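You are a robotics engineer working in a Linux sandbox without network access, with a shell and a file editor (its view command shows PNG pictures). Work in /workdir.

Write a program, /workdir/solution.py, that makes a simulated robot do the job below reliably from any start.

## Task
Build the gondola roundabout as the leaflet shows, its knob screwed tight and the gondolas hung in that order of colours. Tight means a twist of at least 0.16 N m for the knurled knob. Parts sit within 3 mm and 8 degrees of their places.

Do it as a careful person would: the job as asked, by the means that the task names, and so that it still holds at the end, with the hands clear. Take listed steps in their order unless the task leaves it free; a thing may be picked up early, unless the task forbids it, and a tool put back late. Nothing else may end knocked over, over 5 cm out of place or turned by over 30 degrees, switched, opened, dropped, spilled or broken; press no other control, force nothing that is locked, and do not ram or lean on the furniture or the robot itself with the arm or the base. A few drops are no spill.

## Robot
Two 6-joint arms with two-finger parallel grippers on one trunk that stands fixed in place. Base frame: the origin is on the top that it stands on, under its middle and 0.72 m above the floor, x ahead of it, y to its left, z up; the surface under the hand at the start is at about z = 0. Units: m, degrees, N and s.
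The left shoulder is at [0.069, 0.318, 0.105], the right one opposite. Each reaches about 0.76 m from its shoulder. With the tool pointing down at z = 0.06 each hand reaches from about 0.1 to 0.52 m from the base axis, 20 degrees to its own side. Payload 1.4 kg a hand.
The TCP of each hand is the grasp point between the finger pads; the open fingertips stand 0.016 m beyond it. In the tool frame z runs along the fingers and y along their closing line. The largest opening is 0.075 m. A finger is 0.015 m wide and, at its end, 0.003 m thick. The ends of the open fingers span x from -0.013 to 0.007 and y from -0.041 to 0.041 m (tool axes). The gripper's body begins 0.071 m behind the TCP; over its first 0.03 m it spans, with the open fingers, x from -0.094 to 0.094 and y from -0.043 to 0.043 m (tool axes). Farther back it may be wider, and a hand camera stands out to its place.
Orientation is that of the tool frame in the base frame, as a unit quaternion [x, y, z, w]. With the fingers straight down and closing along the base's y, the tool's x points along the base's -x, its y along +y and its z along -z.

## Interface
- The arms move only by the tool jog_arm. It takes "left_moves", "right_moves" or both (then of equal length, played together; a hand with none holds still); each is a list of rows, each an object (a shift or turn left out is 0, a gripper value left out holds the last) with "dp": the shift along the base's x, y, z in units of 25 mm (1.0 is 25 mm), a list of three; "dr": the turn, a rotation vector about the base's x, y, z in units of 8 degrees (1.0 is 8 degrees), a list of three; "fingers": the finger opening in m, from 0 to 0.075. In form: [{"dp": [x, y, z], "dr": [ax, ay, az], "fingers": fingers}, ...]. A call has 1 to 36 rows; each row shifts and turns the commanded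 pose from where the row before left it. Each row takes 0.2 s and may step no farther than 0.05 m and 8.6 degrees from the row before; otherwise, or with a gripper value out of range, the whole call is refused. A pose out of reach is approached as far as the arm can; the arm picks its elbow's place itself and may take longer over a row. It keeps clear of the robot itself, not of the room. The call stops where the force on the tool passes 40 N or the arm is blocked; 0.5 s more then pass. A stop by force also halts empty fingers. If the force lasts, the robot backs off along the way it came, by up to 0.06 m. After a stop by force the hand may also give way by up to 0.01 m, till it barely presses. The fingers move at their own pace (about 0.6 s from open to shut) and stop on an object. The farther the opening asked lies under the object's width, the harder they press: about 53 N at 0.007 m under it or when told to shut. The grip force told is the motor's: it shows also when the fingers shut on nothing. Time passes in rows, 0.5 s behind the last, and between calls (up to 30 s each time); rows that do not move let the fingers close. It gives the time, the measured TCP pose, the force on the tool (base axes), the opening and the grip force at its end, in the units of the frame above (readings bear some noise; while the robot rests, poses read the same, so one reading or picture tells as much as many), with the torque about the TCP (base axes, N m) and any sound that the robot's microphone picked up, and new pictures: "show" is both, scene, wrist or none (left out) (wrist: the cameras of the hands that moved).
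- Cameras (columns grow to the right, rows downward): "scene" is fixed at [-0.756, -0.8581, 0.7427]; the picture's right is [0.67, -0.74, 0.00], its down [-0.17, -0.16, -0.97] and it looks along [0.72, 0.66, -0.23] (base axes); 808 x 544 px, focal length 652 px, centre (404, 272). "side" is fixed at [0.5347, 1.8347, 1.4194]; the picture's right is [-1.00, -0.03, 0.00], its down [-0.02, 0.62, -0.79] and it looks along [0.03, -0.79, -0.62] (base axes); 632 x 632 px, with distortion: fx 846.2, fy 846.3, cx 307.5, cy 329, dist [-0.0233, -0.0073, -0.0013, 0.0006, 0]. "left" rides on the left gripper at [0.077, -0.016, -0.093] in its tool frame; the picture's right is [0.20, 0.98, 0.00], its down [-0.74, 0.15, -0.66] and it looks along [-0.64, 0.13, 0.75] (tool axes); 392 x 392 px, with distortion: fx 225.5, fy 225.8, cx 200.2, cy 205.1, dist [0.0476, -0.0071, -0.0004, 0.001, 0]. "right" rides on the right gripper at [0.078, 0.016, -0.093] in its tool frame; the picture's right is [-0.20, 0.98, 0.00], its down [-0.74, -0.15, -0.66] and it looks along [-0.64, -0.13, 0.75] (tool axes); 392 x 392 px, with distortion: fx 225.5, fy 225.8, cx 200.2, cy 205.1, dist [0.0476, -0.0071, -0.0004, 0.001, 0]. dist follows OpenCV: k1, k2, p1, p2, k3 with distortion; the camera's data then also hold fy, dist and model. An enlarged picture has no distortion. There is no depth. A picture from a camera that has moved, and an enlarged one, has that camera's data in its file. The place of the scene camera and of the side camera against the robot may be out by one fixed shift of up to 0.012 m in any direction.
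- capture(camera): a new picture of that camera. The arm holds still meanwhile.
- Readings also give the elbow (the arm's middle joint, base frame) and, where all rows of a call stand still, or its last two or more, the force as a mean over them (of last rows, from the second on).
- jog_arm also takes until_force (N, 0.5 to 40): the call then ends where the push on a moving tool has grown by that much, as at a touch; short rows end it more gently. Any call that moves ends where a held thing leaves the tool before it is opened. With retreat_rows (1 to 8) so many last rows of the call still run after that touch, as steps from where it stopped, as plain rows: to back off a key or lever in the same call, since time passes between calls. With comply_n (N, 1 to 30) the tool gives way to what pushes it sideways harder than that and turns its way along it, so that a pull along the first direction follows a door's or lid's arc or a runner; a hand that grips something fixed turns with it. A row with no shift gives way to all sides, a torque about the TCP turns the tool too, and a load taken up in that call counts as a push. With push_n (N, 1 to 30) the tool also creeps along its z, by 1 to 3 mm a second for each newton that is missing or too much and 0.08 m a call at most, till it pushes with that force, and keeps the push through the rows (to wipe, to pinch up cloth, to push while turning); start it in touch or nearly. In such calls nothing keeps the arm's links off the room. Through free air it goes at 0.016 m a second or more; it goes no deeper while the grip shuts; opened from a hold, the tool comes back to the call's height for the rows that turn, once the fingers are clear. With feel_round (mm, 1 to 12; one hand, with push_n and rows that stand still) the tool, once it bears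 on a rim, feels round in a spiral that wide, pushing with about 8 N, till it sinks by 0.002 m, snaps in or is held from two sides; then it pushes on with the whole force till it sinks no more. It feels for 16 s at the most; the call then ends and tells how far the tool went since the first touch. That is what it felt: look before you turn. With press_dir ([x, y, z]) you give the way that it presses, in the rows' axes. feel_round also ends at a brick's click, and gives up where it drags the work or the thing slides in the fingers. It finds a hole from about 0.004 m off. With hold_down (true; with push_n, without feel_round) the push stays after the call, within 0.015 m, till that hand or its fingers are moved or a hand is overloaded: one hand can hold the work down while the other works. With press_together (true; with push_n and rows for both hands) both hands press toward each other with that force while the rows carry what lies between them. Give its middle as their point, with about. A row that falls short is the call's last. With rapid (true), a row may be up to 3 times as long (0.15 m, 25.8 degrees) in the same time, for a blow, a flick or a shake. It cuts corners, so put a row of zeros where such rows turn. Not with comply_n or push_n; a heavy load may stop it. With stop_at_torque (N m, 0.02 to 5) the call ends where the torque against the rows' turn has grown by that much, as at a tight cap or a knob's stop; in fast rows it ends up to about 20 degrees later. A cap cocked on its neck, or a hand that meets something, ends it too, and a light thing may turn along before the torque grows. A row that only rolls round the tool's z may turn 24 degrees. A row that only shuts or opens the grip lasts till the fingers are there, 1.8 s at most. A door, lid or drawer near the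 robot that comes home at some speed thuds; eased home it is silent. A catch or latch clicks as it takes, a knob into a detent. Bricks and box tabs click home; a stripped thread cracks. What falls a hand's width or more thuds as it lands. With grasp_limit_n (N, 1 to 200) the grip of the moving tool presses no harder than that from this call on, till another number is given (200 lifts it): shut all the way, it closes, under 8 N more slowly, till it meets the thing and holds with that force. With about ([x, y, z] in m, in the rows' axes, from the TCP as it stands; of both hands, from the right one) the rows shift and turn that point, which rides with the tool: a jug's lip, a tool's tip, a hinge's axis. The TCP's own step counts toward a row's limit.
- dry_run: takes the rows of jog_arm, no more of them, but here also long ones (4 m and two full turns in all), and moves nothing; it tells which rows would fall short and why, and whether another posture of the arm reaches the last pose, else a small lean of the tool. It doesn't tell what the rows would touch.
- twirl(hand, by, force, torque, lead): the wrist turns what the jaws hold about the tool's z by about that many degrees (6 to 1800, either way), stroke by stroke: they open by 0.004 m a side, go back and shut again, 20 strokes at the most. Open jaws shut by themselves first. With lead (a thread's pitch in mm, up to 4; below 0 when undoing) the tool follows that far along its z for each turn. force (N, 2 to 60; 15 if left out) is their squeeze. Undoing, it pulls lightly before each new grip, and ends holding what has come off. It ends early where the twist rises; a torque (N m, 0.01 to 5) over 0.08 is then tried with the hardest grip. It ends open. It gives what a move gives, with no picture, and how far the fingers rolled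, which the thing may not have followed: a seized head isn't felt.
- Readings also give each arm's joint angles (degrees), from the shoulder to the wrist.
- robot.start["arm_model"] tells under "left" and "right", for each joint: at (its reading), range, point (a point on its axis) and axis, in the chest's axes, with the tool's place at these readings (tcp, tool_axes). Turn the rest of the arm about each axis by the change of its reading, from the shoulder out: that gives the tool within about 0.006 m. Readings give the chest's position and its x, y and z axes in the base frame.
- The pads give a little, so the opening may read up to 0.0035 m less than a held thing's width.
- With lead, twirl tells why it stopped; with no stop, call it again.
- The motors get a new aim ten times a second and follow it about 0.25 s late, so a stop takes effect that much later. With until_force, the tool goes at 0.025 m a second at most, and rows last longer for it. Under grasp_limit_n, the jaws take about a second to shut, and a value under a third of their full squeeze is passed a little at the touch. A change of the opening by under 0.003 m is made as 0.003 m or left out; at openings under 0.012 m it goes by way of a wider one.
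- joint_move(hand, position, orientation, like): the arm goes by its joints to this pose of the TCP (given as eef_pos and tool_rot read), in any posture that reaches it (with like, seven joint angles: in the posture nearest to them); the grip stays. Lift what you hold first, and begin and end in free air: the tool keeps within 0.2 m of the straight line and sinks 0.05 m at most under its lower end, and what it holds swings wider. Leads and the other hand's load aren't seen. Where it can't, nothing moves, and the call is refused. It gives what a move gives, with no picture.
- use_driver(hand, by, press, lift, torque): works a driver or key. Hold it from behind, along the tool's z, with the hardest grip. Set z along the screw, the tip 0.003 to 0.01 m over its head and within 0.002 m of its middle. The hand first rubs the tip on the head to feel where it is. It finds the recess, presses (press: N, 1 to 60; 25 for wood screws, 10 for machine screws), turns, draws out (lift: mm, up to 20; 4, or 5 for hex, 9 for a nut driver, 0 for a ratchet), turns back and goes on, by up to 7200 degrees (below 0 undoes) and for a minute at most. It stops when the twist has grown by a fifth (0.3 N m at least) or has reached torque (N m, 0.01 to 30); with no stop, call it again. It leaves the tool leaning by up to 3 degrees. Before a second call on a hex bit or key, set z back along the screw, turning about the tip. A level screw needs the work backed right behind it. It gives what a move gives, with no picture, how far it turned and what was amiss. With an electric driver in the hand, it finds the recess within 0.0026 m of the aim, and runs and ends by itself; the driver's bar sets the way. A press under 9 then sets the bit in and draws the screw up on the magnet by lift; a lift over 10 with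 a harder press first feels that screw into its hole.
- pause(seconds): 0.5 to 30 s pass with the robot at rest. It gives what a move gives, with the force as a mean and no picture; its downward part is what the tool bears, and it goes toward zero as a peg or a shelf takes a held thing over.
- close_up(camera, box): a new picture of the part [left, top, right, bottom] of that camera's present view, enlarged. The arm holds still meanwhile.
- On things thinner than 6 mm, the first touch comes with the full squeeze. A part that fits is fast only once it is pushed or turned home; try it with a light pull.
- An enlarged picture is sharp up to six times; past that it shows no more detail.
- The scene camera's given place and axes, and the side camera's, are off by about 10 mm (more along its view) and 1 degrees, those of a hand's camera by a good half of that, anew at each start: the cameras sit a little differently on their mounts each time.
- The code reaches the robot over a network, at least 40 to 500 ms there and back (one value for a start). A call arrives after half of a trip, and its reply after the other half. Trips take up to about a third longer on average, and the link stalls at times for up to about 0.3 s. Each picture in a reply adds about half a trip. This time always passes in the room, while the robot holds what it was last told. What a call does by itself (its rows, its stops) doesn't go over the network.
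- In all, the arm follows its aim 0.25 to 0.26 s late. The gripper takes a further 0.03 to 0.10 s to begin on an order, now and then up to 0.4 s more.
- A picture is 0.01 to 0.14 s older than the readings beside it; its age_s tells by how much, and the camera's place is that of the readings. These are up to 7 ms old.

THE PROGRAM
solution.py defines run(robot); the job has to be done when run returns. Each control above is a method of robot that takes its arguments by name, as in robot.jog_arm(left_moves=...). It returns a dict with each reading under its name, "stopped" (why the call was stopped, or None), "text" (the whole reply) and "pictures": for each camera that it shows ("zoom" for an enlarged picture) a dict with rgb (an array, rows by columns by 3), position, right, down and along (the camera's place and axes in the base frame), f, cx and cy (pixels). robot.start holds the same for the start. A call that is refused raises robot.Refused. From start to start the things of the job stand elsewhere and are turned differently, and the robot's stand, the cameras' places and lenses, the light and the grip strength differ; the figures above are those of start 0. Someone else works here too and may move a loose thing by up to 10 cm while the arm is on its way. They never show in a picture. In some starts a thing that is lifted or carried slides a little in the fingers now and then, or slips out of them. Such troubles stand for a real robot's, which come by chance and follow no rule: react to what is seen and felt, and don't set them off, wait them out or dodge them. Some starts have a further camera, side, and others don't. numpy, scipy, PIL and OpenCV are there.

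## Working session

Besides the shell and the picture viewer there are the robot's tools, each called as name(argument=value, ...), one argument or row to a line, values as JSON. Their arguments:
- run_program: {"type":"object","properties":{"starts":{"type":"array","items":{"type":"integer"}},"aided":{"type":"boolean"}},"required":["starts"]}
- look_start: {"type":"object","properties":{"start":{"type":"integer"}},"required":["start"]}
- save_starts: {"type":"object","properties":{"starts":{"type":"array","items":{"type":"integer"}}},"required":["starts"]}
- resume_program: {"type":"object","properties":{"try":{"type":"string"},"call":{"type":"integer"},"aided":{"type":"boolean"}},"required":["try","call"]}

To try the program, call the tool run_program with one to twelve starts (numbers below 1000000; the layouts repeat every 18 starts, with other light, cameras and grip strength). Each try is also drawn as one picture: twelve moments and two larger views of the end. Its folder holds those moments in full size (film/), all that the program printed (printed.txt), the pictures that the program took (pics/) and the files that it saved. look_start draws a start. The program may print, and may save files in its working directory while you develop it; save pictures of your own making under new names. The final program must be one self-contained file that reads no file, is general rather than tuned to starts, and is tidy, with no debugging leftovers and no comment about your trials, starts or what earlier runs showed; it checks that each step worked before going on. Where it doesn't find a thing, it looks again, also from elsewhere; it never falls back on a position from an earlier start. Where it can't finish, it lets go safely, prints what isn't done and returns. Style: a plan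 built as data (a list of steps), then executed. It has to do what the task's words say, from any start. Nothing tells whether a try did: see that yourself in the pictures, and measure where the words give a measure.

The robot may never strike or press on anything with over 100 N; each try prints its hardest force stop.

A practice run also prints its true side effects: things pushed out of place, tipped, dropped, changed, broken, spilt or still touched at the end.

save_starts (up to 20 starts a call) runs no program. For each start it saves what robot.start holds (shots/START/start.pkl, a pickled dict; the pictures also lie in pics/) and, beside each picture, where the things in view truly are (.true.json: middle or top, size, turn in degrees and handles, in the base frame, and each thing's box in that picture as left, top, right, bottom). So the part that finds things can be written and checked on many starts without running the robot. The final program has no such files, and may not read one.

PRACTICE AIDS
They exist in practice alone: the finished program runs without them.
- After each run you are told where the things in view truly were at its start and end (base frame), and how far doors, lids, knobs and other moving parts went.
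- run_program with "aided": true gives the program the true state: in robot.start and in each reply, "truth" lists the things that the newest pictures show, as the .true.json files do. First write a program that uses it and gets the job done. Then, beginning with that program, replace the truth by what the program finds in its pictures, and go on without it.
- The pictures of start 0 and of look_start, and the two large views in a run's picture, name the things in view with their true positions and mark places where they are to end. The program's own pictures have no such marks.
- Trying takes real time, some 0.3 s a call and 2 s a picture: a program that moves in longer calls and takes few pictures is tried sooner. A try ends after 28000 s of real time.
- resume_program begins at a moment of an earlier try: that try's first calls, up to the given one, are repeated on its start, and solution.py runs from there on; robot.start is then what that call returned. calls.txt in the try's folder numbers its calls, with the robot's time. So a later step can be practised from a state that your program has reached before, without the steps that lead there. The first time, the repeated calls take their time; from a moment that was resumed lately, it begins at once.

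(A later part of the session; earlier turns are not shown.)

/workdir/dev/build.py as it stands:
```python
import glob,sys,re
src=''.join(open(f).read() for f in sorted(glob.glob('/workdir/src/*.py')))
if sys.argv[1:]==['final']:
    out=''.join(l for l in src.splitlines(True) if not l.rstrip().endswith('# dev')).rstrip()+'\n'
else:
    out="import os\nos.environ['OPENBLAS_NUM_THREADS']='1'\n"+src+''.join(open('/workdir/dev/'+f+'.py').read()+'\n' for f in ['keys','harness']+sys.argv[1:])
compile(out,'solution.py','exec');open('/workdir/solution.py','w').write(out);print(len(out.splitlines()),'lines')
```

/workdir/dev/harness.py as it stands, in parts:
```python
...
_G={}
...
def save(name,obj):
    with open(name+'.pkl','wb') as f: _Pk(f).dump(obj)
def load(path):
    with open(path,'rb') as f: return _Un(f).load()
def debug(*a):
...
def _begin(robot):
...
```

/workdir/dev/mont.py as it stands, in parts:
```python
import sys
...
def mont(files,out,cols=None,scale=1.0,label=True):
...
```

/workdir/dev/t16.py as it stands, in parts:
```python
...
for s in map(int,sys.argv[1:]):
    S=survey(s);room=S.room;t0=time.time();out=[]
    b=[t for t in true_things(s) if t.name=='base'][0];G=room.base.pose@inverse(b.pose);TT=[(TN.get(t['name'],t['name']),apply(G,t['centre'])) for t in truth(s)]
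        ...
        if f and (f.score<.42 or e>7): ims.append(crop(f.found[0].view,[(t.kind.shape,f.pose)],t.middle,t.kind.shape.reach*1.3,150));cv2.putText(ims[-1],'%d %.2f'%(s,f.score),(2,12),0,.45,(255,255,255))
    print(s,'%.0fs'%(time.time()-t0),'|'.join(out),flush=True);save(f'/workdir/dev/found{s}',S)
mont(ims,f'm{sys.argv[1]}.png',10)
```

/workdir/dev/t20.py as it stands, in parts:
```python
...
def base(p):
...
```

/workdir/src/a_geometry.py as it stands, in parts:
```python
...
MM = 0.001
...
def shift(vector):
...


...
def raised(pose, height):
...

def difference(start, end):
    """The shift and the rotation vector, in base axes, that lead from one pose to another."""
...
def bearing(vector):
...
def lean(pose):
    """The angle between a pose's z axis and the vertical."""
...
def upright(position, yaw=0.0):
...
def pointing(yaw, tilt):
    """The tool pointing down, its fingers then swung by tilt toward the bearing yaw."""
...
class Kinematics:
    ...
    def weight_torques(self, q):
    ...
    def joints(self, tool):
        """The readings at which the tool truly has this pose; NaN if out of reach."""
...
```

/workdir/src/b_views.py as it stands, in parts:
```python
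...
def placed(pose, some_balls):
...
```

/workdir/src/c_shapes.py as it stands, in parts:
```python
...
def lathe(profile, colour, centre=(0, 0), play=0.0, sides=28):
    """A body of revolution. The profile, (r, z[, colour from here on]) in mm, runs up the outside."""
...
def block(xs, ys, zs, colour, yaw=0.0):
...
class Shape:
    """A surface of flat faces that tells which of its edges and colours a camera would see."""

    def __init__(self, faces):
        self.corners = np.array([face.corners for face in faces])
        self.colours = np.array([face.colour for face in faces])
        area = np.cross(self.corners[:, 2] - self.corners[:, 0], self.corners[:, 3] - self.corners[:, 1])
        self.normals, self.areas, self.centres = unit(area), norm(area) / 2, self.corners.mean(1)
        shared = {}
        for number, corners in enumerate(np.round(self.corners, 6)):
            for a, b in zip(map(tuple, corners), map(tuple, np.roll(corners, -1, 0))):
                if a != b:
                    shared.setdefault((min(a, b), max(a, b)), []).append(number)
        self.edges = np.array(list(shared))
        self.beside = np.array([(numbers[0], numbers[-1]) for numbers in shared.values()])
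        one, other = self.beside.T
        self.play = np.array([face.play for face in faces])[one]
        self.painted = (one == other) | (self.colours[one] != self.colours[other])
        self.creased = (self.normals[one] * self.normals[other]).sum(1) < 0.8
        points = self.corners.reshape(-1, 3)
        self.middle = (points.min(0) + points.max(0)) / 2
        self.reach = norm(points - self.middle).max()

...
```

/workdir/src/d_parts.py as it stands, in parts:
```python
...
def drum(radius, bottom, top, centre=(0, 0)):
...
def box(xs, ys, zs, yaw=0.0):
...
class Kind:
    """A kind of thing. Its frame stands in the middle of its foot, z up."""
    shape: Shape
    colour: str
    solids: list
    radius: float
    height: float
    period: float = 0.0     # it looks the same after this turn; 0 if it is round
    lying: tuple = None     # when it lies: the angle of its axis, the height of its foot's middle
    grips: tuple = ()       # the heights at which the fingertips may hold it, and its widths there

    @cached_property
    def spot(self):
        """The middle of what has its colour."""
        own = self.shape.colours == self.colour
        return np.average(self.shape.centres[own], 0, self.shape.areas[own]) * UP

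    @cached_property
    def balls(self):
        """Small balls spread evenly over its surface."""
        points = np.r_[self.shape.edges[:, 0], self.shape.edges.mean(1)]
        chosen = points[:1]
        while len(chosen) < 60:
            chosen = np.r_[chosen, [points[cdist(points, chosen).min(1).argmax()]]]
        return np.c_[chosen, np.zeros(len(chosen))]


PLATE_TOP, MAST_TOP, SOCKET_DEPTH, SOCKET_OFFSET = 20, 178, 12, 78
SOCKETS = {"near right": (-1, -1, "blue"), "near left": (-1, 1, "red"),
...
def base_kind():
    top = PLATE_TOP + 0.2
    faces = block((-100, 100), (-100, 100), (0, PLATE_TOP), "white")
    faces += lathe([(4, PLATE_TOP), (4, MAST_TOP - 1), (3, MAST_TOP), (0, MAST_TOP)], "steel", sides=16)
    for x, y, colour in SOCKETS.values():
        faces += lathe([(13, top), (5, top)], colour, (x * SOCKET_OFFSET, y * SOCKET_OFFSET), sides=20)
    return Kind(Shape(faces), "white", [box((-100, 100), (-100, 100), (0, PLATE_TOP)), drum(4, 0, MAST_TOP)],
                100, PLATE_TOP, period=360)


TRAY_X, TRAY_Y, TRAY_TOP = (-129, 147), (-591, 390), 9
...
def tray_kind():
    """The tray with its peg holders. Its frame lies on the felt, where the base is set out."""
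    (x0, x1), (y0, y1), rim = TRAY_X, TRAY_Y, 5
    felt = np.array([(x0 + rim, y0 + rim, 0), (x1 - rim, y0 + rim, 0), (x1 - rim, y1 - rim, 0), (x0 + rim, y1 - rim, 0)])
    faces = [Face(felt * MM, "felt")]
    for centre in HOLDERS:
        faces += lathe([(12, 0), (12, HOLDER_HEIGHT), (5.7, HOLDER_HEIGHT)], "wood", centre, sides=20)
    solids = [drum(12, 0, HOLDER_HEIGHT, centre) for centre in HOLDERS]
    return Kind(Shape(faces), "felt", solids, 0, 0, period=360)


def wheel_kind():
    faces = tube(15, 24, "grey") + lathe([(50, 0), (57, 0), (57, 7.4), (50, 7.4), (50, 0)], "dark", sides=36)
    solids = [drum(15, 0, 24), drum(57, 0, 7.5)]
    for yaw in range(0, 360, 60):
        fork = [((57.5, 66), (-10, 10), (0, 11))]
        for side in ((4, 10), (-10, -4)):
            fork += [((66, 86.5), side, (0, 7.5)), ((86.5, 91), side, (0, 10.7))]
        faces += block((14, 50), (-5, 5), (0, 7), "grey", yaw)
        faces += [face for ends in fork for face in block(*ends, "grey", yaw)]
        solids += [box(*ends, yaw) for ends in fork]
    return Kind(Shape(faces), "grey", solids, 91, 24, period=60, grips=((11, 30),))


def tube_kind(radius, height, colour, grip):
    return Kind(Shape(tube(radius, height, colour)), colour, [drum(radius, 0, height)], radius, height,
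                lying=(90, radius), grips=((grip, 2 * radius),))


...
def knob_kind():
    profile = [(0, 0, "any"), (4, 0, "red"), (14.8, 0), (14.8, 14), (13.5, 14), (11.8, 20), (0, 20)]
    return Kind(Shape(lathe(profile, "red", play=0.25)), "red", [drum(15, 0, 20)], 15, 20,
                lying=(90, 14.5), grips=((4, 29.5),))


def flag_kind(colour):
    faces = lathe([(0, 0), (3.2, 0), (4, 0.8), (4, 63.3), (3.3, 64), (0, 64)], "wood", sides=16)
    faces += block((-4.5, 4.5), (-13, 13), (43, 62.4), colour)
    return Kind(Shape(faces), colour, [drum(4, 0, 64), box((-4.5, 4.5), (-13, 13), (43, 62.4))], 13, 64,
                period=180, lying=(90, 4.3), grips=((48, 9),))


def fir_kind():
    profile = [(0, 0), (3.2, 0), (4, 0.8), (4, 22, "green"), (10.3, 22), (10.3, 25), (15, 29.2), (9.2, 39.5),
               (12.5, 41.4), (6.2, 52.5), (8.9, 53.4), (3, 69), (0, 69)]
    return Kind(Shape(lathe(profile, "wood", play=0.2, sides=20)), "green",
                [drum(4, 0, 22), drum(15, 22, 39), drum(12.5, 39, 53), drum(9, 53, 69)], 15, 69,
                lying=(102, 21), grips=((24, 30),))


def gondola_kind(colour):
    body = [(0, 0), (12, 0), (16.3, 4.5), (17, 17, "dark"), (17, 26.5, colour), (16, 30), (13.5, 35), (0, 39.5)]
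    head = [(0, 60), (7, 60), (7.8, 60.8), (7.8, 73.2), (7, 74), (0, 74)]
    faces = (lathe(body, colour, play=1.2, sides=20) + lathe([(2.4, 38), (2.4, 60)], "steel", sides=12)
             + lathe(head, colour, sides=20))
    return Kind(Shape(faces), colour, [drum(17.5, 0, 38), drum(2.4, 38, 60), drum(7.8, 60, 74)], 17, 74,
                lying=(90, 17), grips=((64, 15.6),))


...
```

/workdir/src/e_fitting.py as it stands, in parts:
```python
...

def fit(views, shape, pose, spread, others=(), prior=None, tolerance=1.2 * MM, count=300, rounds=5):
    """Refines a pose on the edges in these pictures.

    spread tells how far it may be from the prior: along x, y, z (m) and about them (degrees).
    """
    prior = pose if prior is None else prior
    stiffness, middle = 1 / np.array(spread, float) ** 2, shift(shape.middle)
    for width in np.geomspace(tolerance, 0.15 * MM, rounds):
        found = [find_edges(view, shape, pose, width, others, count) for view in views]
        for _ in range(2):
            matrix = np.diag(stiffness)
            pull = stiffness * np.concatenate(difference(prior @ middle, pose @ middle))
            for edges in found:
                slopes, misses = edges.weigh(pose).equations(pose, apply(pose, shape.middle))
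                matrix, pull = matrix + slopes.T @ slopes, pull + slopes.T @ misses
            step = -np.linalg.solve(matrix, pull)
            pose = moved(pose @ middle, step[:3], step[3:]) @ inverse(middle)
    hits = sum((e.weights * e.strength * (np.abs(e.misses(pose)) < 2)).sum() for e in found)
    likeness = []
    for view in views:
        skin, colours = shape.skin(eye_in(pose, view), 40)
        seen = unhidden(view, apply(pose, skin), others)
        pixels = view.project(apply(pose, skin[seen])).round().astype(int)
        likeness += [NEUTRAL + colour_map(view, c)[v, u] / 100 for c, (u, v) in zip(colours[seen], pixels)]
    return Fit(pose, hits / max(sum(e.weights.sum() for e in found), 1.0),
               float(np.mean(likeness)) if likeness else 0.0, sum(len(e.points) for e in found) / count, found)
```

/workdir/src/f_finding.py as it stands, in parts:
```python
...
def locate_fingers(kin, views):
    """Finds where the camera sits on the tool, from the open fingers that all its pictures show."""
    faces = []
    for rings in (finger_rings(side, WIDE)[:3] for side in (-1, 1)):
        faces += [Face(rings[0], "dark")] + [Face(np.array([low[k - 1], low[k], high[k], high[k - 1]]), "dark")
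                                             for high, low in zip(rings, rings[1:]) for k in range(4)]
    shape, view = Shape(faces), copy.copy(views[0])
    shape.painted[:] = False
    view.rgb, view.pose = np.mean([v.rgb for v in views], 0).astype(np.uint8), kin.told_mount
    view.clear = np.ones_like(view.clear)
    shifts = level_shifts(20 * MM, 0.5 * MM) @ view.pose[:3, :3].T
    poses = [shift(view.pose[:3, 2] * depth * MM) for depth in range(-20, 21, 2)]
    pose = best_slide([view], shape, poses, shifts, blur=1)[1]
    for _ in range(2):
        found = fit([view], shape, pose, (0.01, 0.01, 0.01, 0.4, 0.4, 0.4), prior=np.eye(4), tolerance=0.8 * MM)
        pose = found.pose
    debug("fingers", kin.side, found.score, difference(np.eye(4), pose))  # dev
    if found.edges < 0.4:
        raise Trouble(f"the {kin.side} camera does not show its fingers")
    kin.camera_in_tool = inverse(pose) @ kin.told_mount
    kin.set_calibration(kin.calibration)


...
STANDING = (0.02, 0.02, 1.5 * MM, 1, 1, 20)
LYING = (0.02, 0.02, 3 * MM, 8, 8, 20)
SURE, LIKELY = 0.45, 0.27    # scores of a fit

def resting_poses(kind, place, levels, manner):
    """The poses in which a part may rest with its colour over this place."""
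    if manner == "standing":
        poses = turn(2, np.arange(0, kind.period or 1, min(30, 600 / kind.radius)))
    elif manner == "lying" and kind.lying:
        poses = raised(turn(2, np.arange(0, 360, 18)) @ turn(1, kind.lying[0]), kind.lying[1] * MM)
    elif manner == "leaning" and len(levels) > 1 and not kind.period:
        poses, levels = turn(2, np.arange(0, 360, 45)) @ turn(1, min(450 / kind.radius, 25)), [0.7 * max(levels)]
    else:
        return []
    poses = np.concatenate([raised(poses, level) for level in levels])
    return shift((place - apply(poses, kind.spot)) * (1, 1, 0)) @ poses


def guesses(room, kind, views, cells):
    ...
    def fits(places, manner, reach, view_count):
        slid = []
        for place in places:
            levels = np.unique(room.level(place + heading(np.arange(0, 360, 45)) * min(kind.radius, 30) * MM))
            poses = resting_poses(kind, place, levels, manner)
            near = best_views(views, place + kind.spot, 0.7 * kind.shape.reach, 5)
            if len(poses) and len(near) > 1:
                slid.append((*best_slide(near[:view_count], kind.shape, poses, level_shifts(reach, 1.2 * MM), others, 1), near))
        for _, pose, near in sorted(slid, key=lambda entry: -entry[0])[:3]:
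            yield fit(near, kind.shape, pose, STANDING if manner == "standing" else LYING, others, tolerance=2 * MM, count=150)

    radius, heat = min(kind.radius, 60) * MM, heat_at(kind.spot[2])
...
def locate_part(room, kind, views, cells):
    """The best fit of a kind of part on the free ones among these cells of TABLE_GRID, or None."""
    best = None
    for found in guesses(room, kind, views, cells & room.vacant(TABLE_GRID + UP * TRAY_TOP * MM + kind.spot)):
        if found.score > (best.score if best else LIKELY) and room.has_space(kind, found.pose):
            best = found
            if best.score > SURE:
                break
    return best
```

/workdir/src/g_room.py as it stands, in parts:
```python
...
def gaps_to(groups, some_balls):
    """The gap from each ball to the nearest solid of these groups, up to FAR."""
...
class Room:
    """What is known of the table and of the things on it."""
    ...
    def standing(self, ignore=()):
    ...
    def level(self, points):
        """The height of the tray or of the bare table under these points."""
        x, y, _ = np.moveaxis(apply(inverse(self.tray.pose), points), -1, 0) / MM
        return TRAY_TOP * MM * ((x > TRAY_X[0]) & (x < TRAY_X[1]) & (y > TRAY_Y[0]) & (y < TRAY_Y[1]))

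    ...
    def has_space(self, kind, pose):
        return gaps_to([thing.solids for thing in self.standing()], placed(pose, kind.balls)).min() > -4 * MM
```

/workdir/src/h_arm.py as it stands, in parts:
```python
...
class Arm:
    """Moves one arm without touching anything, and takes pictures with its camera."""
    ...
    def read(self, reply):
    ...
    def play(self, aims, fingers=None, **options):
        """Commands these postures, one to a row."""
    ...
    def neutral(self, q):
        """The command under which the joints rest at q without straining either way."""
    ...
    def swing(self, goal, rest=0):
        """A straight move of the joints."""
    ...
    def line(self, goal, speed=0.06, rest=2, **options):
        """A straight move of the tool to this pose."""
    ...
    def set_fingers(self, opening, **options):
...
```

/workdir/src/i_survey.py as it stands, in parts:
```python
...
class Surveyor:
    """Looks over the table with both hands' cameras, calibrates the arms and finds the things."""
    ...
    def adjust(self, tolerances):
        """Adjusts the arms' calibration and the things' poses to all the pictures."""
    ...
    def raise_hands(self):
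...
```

```bash
cd /workdir && python3 - <<'E'
p='src/c_shapes.py';s=open(p).read()
s=s.replace('''    def __init__(self, faces):
        self.corners''','''    def __init__(self, faces, period=0):
        self.period = period   # it looks the same after this turn about z; 0 if it is round
        self.corners''')
open(p,'w').write(s)
p='src/d_parts.py';s=open(p).read()
s=s.replace('''    period: float = 0.0     # it looks the same after this turn; 0 if it is round\n''','')
s=s.replace("PLATE_TOP, MAST_TOP, SOCKET_DEPTH, SOCKET_OFFSET = 20, 178, 12, 78","PLATE_TOP, MAST_TOP, SOCKET_DEPTH, SOCKET_OFFSET = 21, 178, 12, 78")
s=s.replace('block((-100, 100), (-100, 100), (0, PLATE_TOP), "white")','block((-100, 100), (-100, 100), (2.8, PLATE_TOP), "white")')
s=s.replace("[(13, top), (5, top)]","[(12.95, top), (4.5, top)]")
s=s.replace('''Kind(Shape(faces), "white", [box((-100, 100), (-100, 100), (0, PLATE_TOP)), drum(4, 0, MAST_TOP)],
                100, PLATE_TOP, period=360)''','''Kind(Shape(faces, 360), "white", [box((-100, 100), (-100, 100), (0, PLATE_TOP)), drum(4, 0, MAST_TOP)],
                100, PLATE_TOP)''')
s=s.replace('Kind(Shape(faces), "felt", solids, 0, 0, period=360)','Kind(Shape(faces, 360), "felt", solids, 0, 0)')
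s=s.replace('Kind(Shape(faces), "grey", solids, 91, 24, period=60, grips=((11, 30),))','Kind(Shape(faces, 60), "grey", solids, 91, 24, grips=((12, 30),))')
s=s.replace("[(50, 0), (57, 0), (57, 7.4), (50, 7.4), (50, 0)]","[(49.6, 0), (57, 0), (57, 7.5), (49.6, 7.5), (49.6, 0)]")
s=s.replace("((66, 86.5), side, (0, 7.5))","((66, 86.5), side, (0, 8))").replace('block((14, 50), (-5, 5), (0, 7), "grey", yaw)','block((14, 49.6), (-4.8, 4.8), (0, 7.3), "grey", yaw)')
s=s.replace('''[(0, 0, "any"), (4, 0, "red"), (14.8, 0), (14.8, 14), (13.5, 14), (11.8, 20), (0, 20)]''','''[(0, 0, "any"), (4, 0, "red"), (14.8, 0), (14.8, 12), (13.8, 12.3), (11.8, 18), (0, 18.5)]''')
s=s.replace("[drum(15, 0, 20)], 15, 20,","[drum(15, 0, 18)], 15, 18,").replace("grips=((4, 29.5),)","grips=((4.5, 29.5),)")
s=s.replace("faces += block((-4.5, 4.5), (-13, 13), (43, 62.4), colour)","faces += block((-4.4, 4.4), (-12.9, 12.9), (42, 61.6), colour)")
s=s.replace('''Kind(Shape(faces), colour, [drum(4, 0, 64), box((-4.5, 4.5), (-13, 13), (43, 62.4))], 13, 64,
                period=180, lying''','''Kind(Shape(faces, 180), colour, [drum(4, 0, 64), box((-4.5, 4.5), (-13, 13), (42, 62))], 13, 64,
                lying''')
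s=s.replace("(10.3, 22), (10.3, 25), (15, 29.2), (9.2, 39.5),","(11.5, 22), (11.5, 27.5), (15, 29.3), (10, 40),").replace("(6.2, 52.5), (8.9, 53.4)","(7.2, 52.8), (8.9, 53.5)")
s=s.replace('''[(0, 0), (12, 0), (16.3, 4.5), (17, 17, "dark"), (17, 26.5, colour), (16, 30), (13.5, 35), (0, 39.5)]''','''[(0, 0), (13, 0), (16.8, 4.7), (17.5, 16, "dark"), (17.5, 26, colour), (16.5, 30), (14.3, 34), (0, 39)]''')
s=s.replace("lathe([(2.4, 38), (2.4, 60)]","lathe([(2.5, 38), (2.5, 60)]")
open(p,'w').write(s)
p='src/e_fitting.py';s=open(p).read()
s=s.replace('''            matrix = np.diag(stiffness)
''','''            matrix = np.diag(stiffness) + spin_lock(shape, pose)
''')
s=s.replace('''def fit(views''','''def spin_lock(shape, pose):
    """A stiffness that keeps a round shape from spinning about its own axis while it is fitted."""
    axis = np.r_[0, 0, 0, pose[:3, 2]]
    return np.outer(axis, axis) * (0.0 if shape.period else 1e4)


def fit(views''')
open(p,'w').write(s)
p='src/f_finding.py';s=open(p).read()
s=s.replace("kind.period","kind.shape.period").replace("Shape(faces), copy","Shape(faces, 360), copy")
s=s.replace('''others, 1), near))
        for _, pose, near in sorted(slid, key=lambda entry: -entry[0])[:3]:
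            yield fit(near, kind.shape, pose, STANDING if manner == "standing" else LYING, others, tolerance=2 * MM, count=150)
''','''others, 1), near))
        for _, pose, near in sorted(slid, key=lambda entry: -entry[0])[:3]:
            yield fit(near, kind.shape, pose, STANDING if manner == "standing" else LYING, others, tolerance=2 * MM, count=150)
''')
s=s.replace("if best.score > SURE:","if best.score > kind.sure:").replace("SURE, LIKELY = 0.45, 0.27    # scores of a fit","LIKELY = 0.27    # the least score of a fit that is believed")
open(p,'w').write(s)
p='src/d_parts.py';s=open(p).read()
s=s.replace('''and its widths there
''','''and its widths there
    sure: float = 0.42      # a fit with this score leaves no doubt
''')
s=s.replace("grips=((12, 30),))","grips=((12, 30),), sure=0.3)").replace('''lying=(90, radius), grips=((grip, 2 * radius),))''','''lying=(90, radius), grips=((grip, 2 * radius),), sure=0.6 if radius > 20 else 0.47)''')
open(p,'w').write(s)
p='src/g_room.py';s=open(p).read()
s=s.replace('''        return gaps_to([thing.solids for thing in self.standing()], placed(pose, kind.balls)).min() > -4 * MM''','''        body = placed(pose, np.r_[kind.balls, [[*kind.spot, 7 * MM]]])
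        return gaps_to([thing.solids for thing in self.standing()], body).min() > -4 * MM''')
s=s.replace('''        return TRAY_TOP * MM * ((x > TRAY_X[0]) & (x < TRAY_X[1]) & (y > TRAY_Y[0]) & (y < TRAY_Y[1]))''','''        return TRAY_TOP * MM * ((x > TRAY_X[0]) & (x < TRAY_X[1]) & (y > TRAY_Y[0]) & (y < TRAY_Y[1]))''')
open(p,'w').write(s)
E
cd dev; python3 - <<'E'
s=open('t16.py').read()
s=s.replace("t0=time.time();out=[]","room.base.pose=upright([*room.base.pose[:2,3],.009],bearing(room.base.pose[:3,0]));room.tray.pose[2,3]=.009;S.adjust([.002,.0005]);t0=time.time();out=[]")
s=s.replace("    print(s,'%.0fs'","    S.adjust([.001,.0003]);out=[o for o in out if len(o)>9 or float(o[5:9])<.42];out.append('z %s'%np.percentile([(t.pose[2,3]-room.level(t.pose[:3,3]))*1000 for t in room.standing() if lean(t.pose)<5],[10,50,90]).round(1))\n    print(s,'%.0fs'")
open('t16.py','w').write(s)
E
(timeout 570 python3 t16.py 0 1 2 3 4 5 6 7 8 > o1.txt &  timeout 570 python3 t16.py 9 10 11 12 13 14 15 16 17 > o2.txt; wait); cat o1.txt o2.txt
```

```text
0 22s purg 0.49 L90|fir1 0.40|fir2 0.39|bluf 0.40|z [-1.3 -0.7  0.1]
1 24s orag 0.56 L90|bluf 0.34 T5|redf 0.40 T3|houh 0.78 L20|z [-1.1 -0.4  0.3]
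2 20s blug 0.57 L90|purg 0.53 L90|shos 0.57 L89|redf 0.44 T3|z [-0.9 -0.5  0.1]
3 25s fir1 0.38 T3|fir2 0.35 T3|bluf 0.36 T3|redf 0.38 T3|z [-1.2 -0.2  1. ]
4 47s redg 0.53 L90|purg 0.58 L90|whew 0.48 T14|lons 0.65 T11|rinr 0.47 T6|z [-1.1 -0.3  0.2]
5 28s orag 0.51 L90|fir1 0.40|fir2 0.00 E999|bluf 0.36 T3|redf 0.37 T3|z [-1.6 -0.5  0.2]
6 22s redg 0.63 L90|orag 0.68 L91|whew 0.39|fir2 0.40|z [-1.   0.   1.7]
7 17s blug 0.56 L90|z [-1.6 -0.5  0.2]
8 19s redg 0.64 L90|shos 0.67 L89|z [-1.  -0.4  0.1]
9 16s blug 0.60 L91|z [-1.2 -0.8  0.2]
10 17s redg 0.68 L91|orag 0.54 L91|z [-1.6 -0.7  0.1]
11 18s fir2 0.00 E999|z [-1.1 -0.4  0.2]
12 13s z [-1.6 -0.5  0.5]
13 22s whew 0.32|lons 0.59 T9|z [-1.4 -1.   0. ]
14 18s whew 0.40|fir2 0.28 L100|z [-1.3 -0.5  0.1]
15 16s orag 0.57 L90|whew 0.36|z [-1.3 -0.8 -0. ]
16 30s whew 0.34|houh 0.73 L15|lons 0.66 T11|z [-1.2  0.   1.4]
17 32s blug 0.63 L91|whew 0.33 T14|houh 0.81 L17|z [-1.1 -0.5  1.6]
```

```bash
cd /workdir && cat >> dev/harness.py <<'E'
def resume(robot,path):
    robot=_begin(robot);S=load(path)
    for a in S.arms: a.read(robot.start)
    return S
E
cat > dev/x4.py <<'E'
def run(robot):
    robot=_begin(robot)
    room=Room([]);arms=[Arm(robot,room,s) for s in ('left','right')];arms[0].other,arms[1].other=arms[::-1]
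    S=Surveyor(room,arms);S.raise_hands();arm=arms[0];room.unseen=[];L=[];rng=np.random.default_rng(_G['layout'])
    arm.set_fingers(0.)
    for pos,yaw,tilt in (((.27,.42,.23),25,35),((.33,.45,.14),25,20),((.40,.45,.22),40,45)):
        T=shift(pos)@pointing(yaw,tilt);Q=arm.kin.joints(T);debug(Q,arm.kin.weight_torques(Q));arm.swing(Q,2)
        for i in range(36):
            q0=arm.q;sg=np.where(np.abs(Q-q0)>.6,np.sign(Q-q0),rng.choice([-1,1],6))
            on=rng.random(6)<(.5 if i%2 else .8)
            amp=sg*on*(np.array([.55,.8,1.,1.,.45,.5])+rng.random(6)*np.array([.5,.7,.9,1.,1.2,1.5]))
            n=arm.neutral(q0);arm.play([n+amp,n,n]);L.append(('p',q0,amp,arm.q,arm.kin.weight_torques(q0)))
        for i in range(10):
            q0=arm.q;G=raised(arm.tool,(-1)**(i+1)*.008) if i%2==0 else T;arm.line(G,speed=.015);L.append(('l',q0,arm.kin.joints(G),arm.q,difference(G,arm.tool)[0]))
    save('pulses',L)
E
python3 dev/build.py x4
```

```text
1633 lines
```

run_program(
  starts=[4,12,13],
)

```text
start 4: the program ran to its end; ended at 208 s after 148 calls; force stops 0; side effects: none; picture: runs/018_start4/film.png
truly, at the start (base frame, m): roundabout base middle [0.31, 0.145, 0.098], turned -90.0 degrees; toy fir middle [0.294, 0.354, 0.044], turned -117.0 degrees; toy fir middle [0.382, 0.369, 0.044], turned -87.0 degrees; red slalom flag middle [0.415, 0.364, 0.041], turned -90.0 degrees; blue slalom flag middle [0.415, 0.296, 0.041], turned -90.0 degrees; station house middle [0.23, 0.485, 0.024], turned -90.0 degrees; station roof middle [0.23, 0.39, 0.02], turned -90.0 degrees; long mast sleeve middle [0.093, 0.438, 0.018], turned -13.0 degrees; short mast sleeve middle [0.233, -0.377, 0.021], turned 133.0 degrees; bearing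 ring middle [0.142, -0.223, 0.005], turned 169.0 degrees; lift wheel middle [0.36, -0.34, 0.021], turned -90.0 degrees; red gondola middle [0.535, 0.494, 0.017], turned 86.0 degrees; yellow gondola middle [0.283, -0.162, 0.046], turned 57.0 degrees; blue gondola middle [0.287, 0.515, 0.046], turned 101.0 degrees; green gondola middle [0.423, -0.18, 0.046], turned 70.0 degrees; orange gondola middle [0.376, 0.424, 0.046], turned 175.0 degrees
truly, at the end (base frame, m): roundabout base middle [0.31, 0.145, 0.098], turned -90.0 degrees; toy fir middle [0.294, 0.354, 0.044], turned -117.0 degrees; toy fir middle [0.382, 0.369, 0.044], turned -87.0 degrees; red slalom flag middle [0.415, 0.364, 0.041], turned -90.0 degrees; blue slalom flag middle [0.415, 0.296, 0.041], turned -90.0 degrees; station house middle [0.23, 0.485, 0.024], turned -90.0 degrees; station roof middle [0.23, 0.39, 0.02], turned -90.0 degrees; long mast sleeve middle [0.093, 0.438, 0.018], turned -13.0 degrees; short mast sleeve middle [0.233, -0.377, 0.021], turned 133.0 degrees; lift wheel middle [0.36, -0.34, 0.021], turned -90.0 degrees; red gondola middle [0.535, 0.494, 0.017], turned 86.0 degrees; yellow gondola middle [0.283, -0.162, 0.046], turned 57.0 degrees; blue gondola middle [0.287, 0.515, 0.046], turned 101.0 degrees; green gondola middle [0.423, -0.18, 0.046], turned 70.0 degrees; orange gondola middle [0.376, 0.424, 0.046], turned 175.0 degrees; purple gondola middle [0.533, 0.453, 0.017], turned 95.0 degrees

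start 12: the program ran to its end; ended at 260 s after 148 calls; force stops 0; side effects: none; picture: runs/018_start12/film.png
truly, at the start (base frame, m): roundabout base middle [0.31, 0.145, 0.098], turned -90.0 degrees; toy fir middle [0.444, 0.513, 0.044], turned -42.0 degrees; toy fir middle [0.457, 0.295, 0.044], turned 53.0 degrees; red slalom flag middle [0.415, 0.364, 0.041], turned -90.0 degrees; blue slalom flag middle [0.415, 0.296, 0.041], turned -90.0 degrees; station house middle [0.202, 0.514, 0.024], turned 62.0 degrees; station roof middle [0.23, 0.39, 0.02], turned -90.0 degrees; long mast sleeve middle [0.23, 0.305, 0.027], turned -90.0 degrees; short mast sleeve middle [0.226, -0.288, 0.021], turned 174.0 degrees; lift wheel middle [0.277, -0.434, 0.021], turned -137.0 degrees; red gondola middle [0.315, 0.313, 0.046], turned 24.0 degrees; yellow gondola middle [0.305, -0.18, 0.046], turned -90.0 degrees; blue gondola middle [0.338, 0.491, 0.046], turned 42.0 degrees; green gondola middle [0.282, -0.131, 0.046], turned 89.0 degrees; orange gondola middle [0.308, 0.43, 0.046], turned 111.0 degrees; purple gondola middle [0.374, 0.288, 0.046], turned -151.0 degrees
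truly, at the end (base frame, m): roundabout base middle [0.31, 0.145, 0.098], turned -90.0 degrees; toy fir middle [0.444, 0.513, 0.044], turned -42.0 degrees; toy fir middle [0.457, 0.295, 0.044], turned 53.0 degrees; red slalom flag middle [0.415, 0.364, 0.041], turned -90.0 degrees; blue slalom flag middle [0.415, 0.296, 0.041], turned -90.0 degrees; station house middle [0.202, 0.514, 0.024], turned 62.0 degrees; station roof middle [0.23, 0.39, 0.02], turned -90.0 degrees; long mast sleeve middle [0.23, 0.305, 0.027], turned -90.0 degrees; short mast sleeve middle [0.226, -0.288, 0.021], turned 174.0 degrees; lift wheel middle [0.277, -0.434, 0.021], turned -137.0 degrees; red gondola middle [0.315, 0.313, 0.046], turned 24.0 degrees; yellow gondola middle [0.305, -0.18, 0.046], turned -90.0 degrees; blue gondola middle [0.338, 0.491, 0.046], turned 42.0 degrees; green gondola middle [0.282, -0.131, 0.046], turned 89.0 degrees; orange gondola middle [0.308, 0.43, 0.046], turned 111.0 degrees; purple gondola middle [0.374, 0.288, 0.046], turned -151.0 degrees

start 13: the program ran to its end; ended at 226 s after 148 calls; force stops 0; side effects: none; picture: runs/018_start13/film.png
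truly, at the start (base frame, m): roundabout base middle [0.31, 0.145, 0.098], turned -90.0 degrees; toy fir middle [0.468, 0.295, 0.035], turned 119.0 degrees; toy fir middle [0.364, 0.544, 0.035], turned 77.0 degrees; red slalom flag middle [0.415, 0.364, 0.041], turned -90.0 degrees; blue slalom flag middle [0.415, 0.296, 0.041], turned -90.0 degrees; station house middle [0.27, 0.495, 0.024], turned 92.0 degrees; station roof middle [0.23, 0.39, 0.02], turned -90.0 degrees; long mast sleeve middle [0.104, 0.453, 0.018], turned -176.0 degrees; short mast sleeve middle [0.242, -0.338, 0.021], turned -45.0 degrees; bearing ring middle [0.243, -0.283, 0.014], turned -162.0 degrees; lift wheel middle [0.36, -0.34, 0.021], turned -90.0 degrees; red gondola middle [0.273, 0.29, 0.046], turned 28.0 degrees; yellow gondola middle [0.279, -0.154, 0.046], turned -72.0 degrees; blue gondola middle [0.453, 0.488, 0.046], turned 148.0 degrees; green gondola middle [0.373, -0.183, 0.046], turned -68.0 degrees; orange gondola middle [0.348, 0.288, 0.046], turned 6.0 degrees
truly, at the end (base frame, m): roundabout base middle [0.31, 0.145, 0.098], turned -90.0 degrees; toy fir middle [0.468, 0.295, 0.035], turned 119.0 degrees; toy fir middle [0.364, 0.544, 0.035], turned 77.0 degrees; red slalom flag middle [0.415, 0.364, 0.041], turned -90.0 degrees; blue slalom flag middle [0.415, 0.296, 0.041], turned -90.0 degrees; station house middle [0.27, 0.495, 0.024], turned 92.0 degrees; station roof middle [0.23, 0.39, 0.02], turned -90.0 degrees; long mast sleeve middle [0.104, 0.453, 0.018], turned -176.0 degrees; short mast sleeve middle [0.242, -0.338, 0.021], turned -45.0 degrees; bearing ring middle [0.243, -0.283, 0.014], turned -162.0 degrees; lift wheel middle [0.36, -0.34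, 0.021], turned -90.0 degrees; red gondola middle [0.273, 0.29, 0.046], turned 28.0 degrees; yellow gondola middle [0.279, -0.154, 0.046], turned -72.0 degrees; blue gondola middle [0.453, 0.488, 0.046], turned 148.0 degrees; green gondola middle [0.373, -0.183, 0.046], turned -68.0 degrees; orange gondola middle [0.348, 0.288, 0.046], turned 6.0 degrees
```

```bash
cd /workdir/dev; cat ../runs/018_start4/log.txt; cat > t21.py <<'E'
from lib import *
W,H=260,200;im=np.full((3*H,6*W,3),255,np.uint8)
for si,s in enumerate((4,12,13)):
    L=load(f'../runs/018_start{s}/pulses.pkl');P=[l for l in L if l[0]=='p']
    for i,(_,q0,amp,q1,tq) in enumerate(P):
        for j in range(6):
            x=int(j*W+W/2+amp[j]*60);y=int((i//36)*H+H/2-(q1[j]-q0[j])*110)
            cv2.circle(im,(x,y),2,[(255,0,0),(0,160,0),(0,0,255)][si],-1)
    E=np.array([l[4]*1000 for l in L if l[0]=='l']).reshape(3,10,3)
    for e in E: print(s,'down',e[::2].round(1).tolist(),'up',e[1::2].round(1).tolist())
for r in range(3):
    for j in range(6):
        for a in (-2,-1,0,1,2): im[r*H:(r+1)*H:3,int(j*W+W/2+a*60)]=100
        for b in (-.5,0,.5): im[int(r*H+H/2-b*110),j*W:(j+1)*W:3]=100
im[::H]=0;im[:,::W]=0
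mont([im],'m.png')
E
python3 t21.py
```

```text
[7 t11 c1] [ 31.22  -24.283 102.663  65.953  -3.572   5.101] [ 0.     1.976  5.474  0.869  0.026 -0.   ]
[54 t77 c2] [ 29.231  -1.134 101.506  58.755  -1.45    3.977] [ 0.     5.451  5.62   0.531  0.012 -0.   ]
[101 t142 c2] [ 19.007  -6.157  96.589  45.411  14.708 -15.181] [ 0.     5.075  5.987  1.027 -0.095  0.   ]
4 down [[-0.8, -0.7, 4.3], [0.8, -0.5, 2.8], [0.0, -0.7, 2.8], [0.3, -0.5, 2.2], [-0.3, -0.8, 2.8]] up [[-0.3, -0.2, -0.3], [-1.6, -1.7, 0.7], [0.1, -0.7, -0.4], [-0.6, -1.2, -1.2], [-0.8, -0.1, -1.0]]
4 down [[-0.3, 0.4, 1.7], [-0.1, -0.9, 1.7], [1.9, -0.7, 2.7], [0.5, -0.6, 2.0], [0.5, -0.8, -0.5]] up [[0.0, -2.5, 0.0], [-0.2, -2.5, -0.3], [-0.2, -2.5, -1.6], [-0.0, -2.5, -1.7], [0.7, -2.5, -0.3]]
4 down [[0.4, 0.5, -0.4], [0.6, -1.1, 0.8], [-0.0, -1.2, 0.3], [0.8, -1.0, 1.3], [0.2, -1.0, 0.5]] up [[-1.2, -2.0, 0.0], [-0.5, -1.7, -0.2], [-0.5, -1.8, 0.9], [-0.2, -1.8, 1.7], [-1.5, -2.2, 0.0]]
12 down [[0.0, 0.2, 2.4], [0.2, 0.3, 2.8], [0.6, 0.5, 3.0], [0.5, 0.7, 2.9], [0.7, 0.6, 3.0]] up [[-0.7, 0.3, -0.5], [-0.4, -0.4, 0.0], [-1.0, 0.2, 0.6], [-0.9, -0.6, -0.2], [-1.8, 0.0, -0.4]]
12 down [[1.6, -0.0, 4.2], [0.9, 0.3, 2.8], [0.8, -0.3, 2.6], [1.2, 0.1, 2.8], [1.9, 0.5, 4.3]] up [[0.7, 0.5, 2.0], [-1.3, -0.6, -0.6], [-1.4, -1.1, -2.3], [-0.8, -0.6, 0.3], [-1.7, -1.0, -1.1]]
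12 down [[1.3, 0.6, 2.1], [0.4, -0.3, 1.1], [-0.1, 0.7, 1.0], [0.2, 0.7, 2.9], [0.6, 0.7, 1.7]] up [[0.0, -0.9, -3.8], [0.2, -0.8, -1.8], [-0.4, -1.0, -3.8], [-0.5, -1.2, -2.0], [-0.1, -0.6, -1.1]]
13 down [[0.5, 0.5, 2.4], [0.2, 0.3, 3.7], [-0.4, -0.2, 3.4], [0.2, 0.2, 2.0], [-1.4, -0.2, 2.9]] up [[0.4, -0.1, -1.0], [0.1, -0.1, -1.3], [0.1, -0.0, 0.1], [-0.4, -0.2, 1.5], [-1.0, -0.3, 0.3]]
13 down [[-0.2, 0.1, 1.9], [-0.6, 0.8, 1.2], [-0.0, 1.1, 2.2], [0.1, 1.1, 2.6], [1.0, 0.9, 2.3]] up [[-1.7, 0.4, -0.3], [-1.0, 0.4, 0.0], [-1.4, 0.3, -1.9], [-0.6, 0.8, -0.4], [-0.2, 0.6, 0.6]]
13 down [[-0.6, 0.4, -1.1], [1.4, -0.4, 0.6], [0.4, -0.8, -0.5], [0.2, -0.1, -0.5], [1.5, -0.1, 2.8]] up [[-0.4, -2.2, 0.8], [-0.3, -2.1, 0.4], [-1.1, -2.4, -1.0], [-0.1, -1.9, 0.1], [-0.0, -1.3, 1.7]]
```

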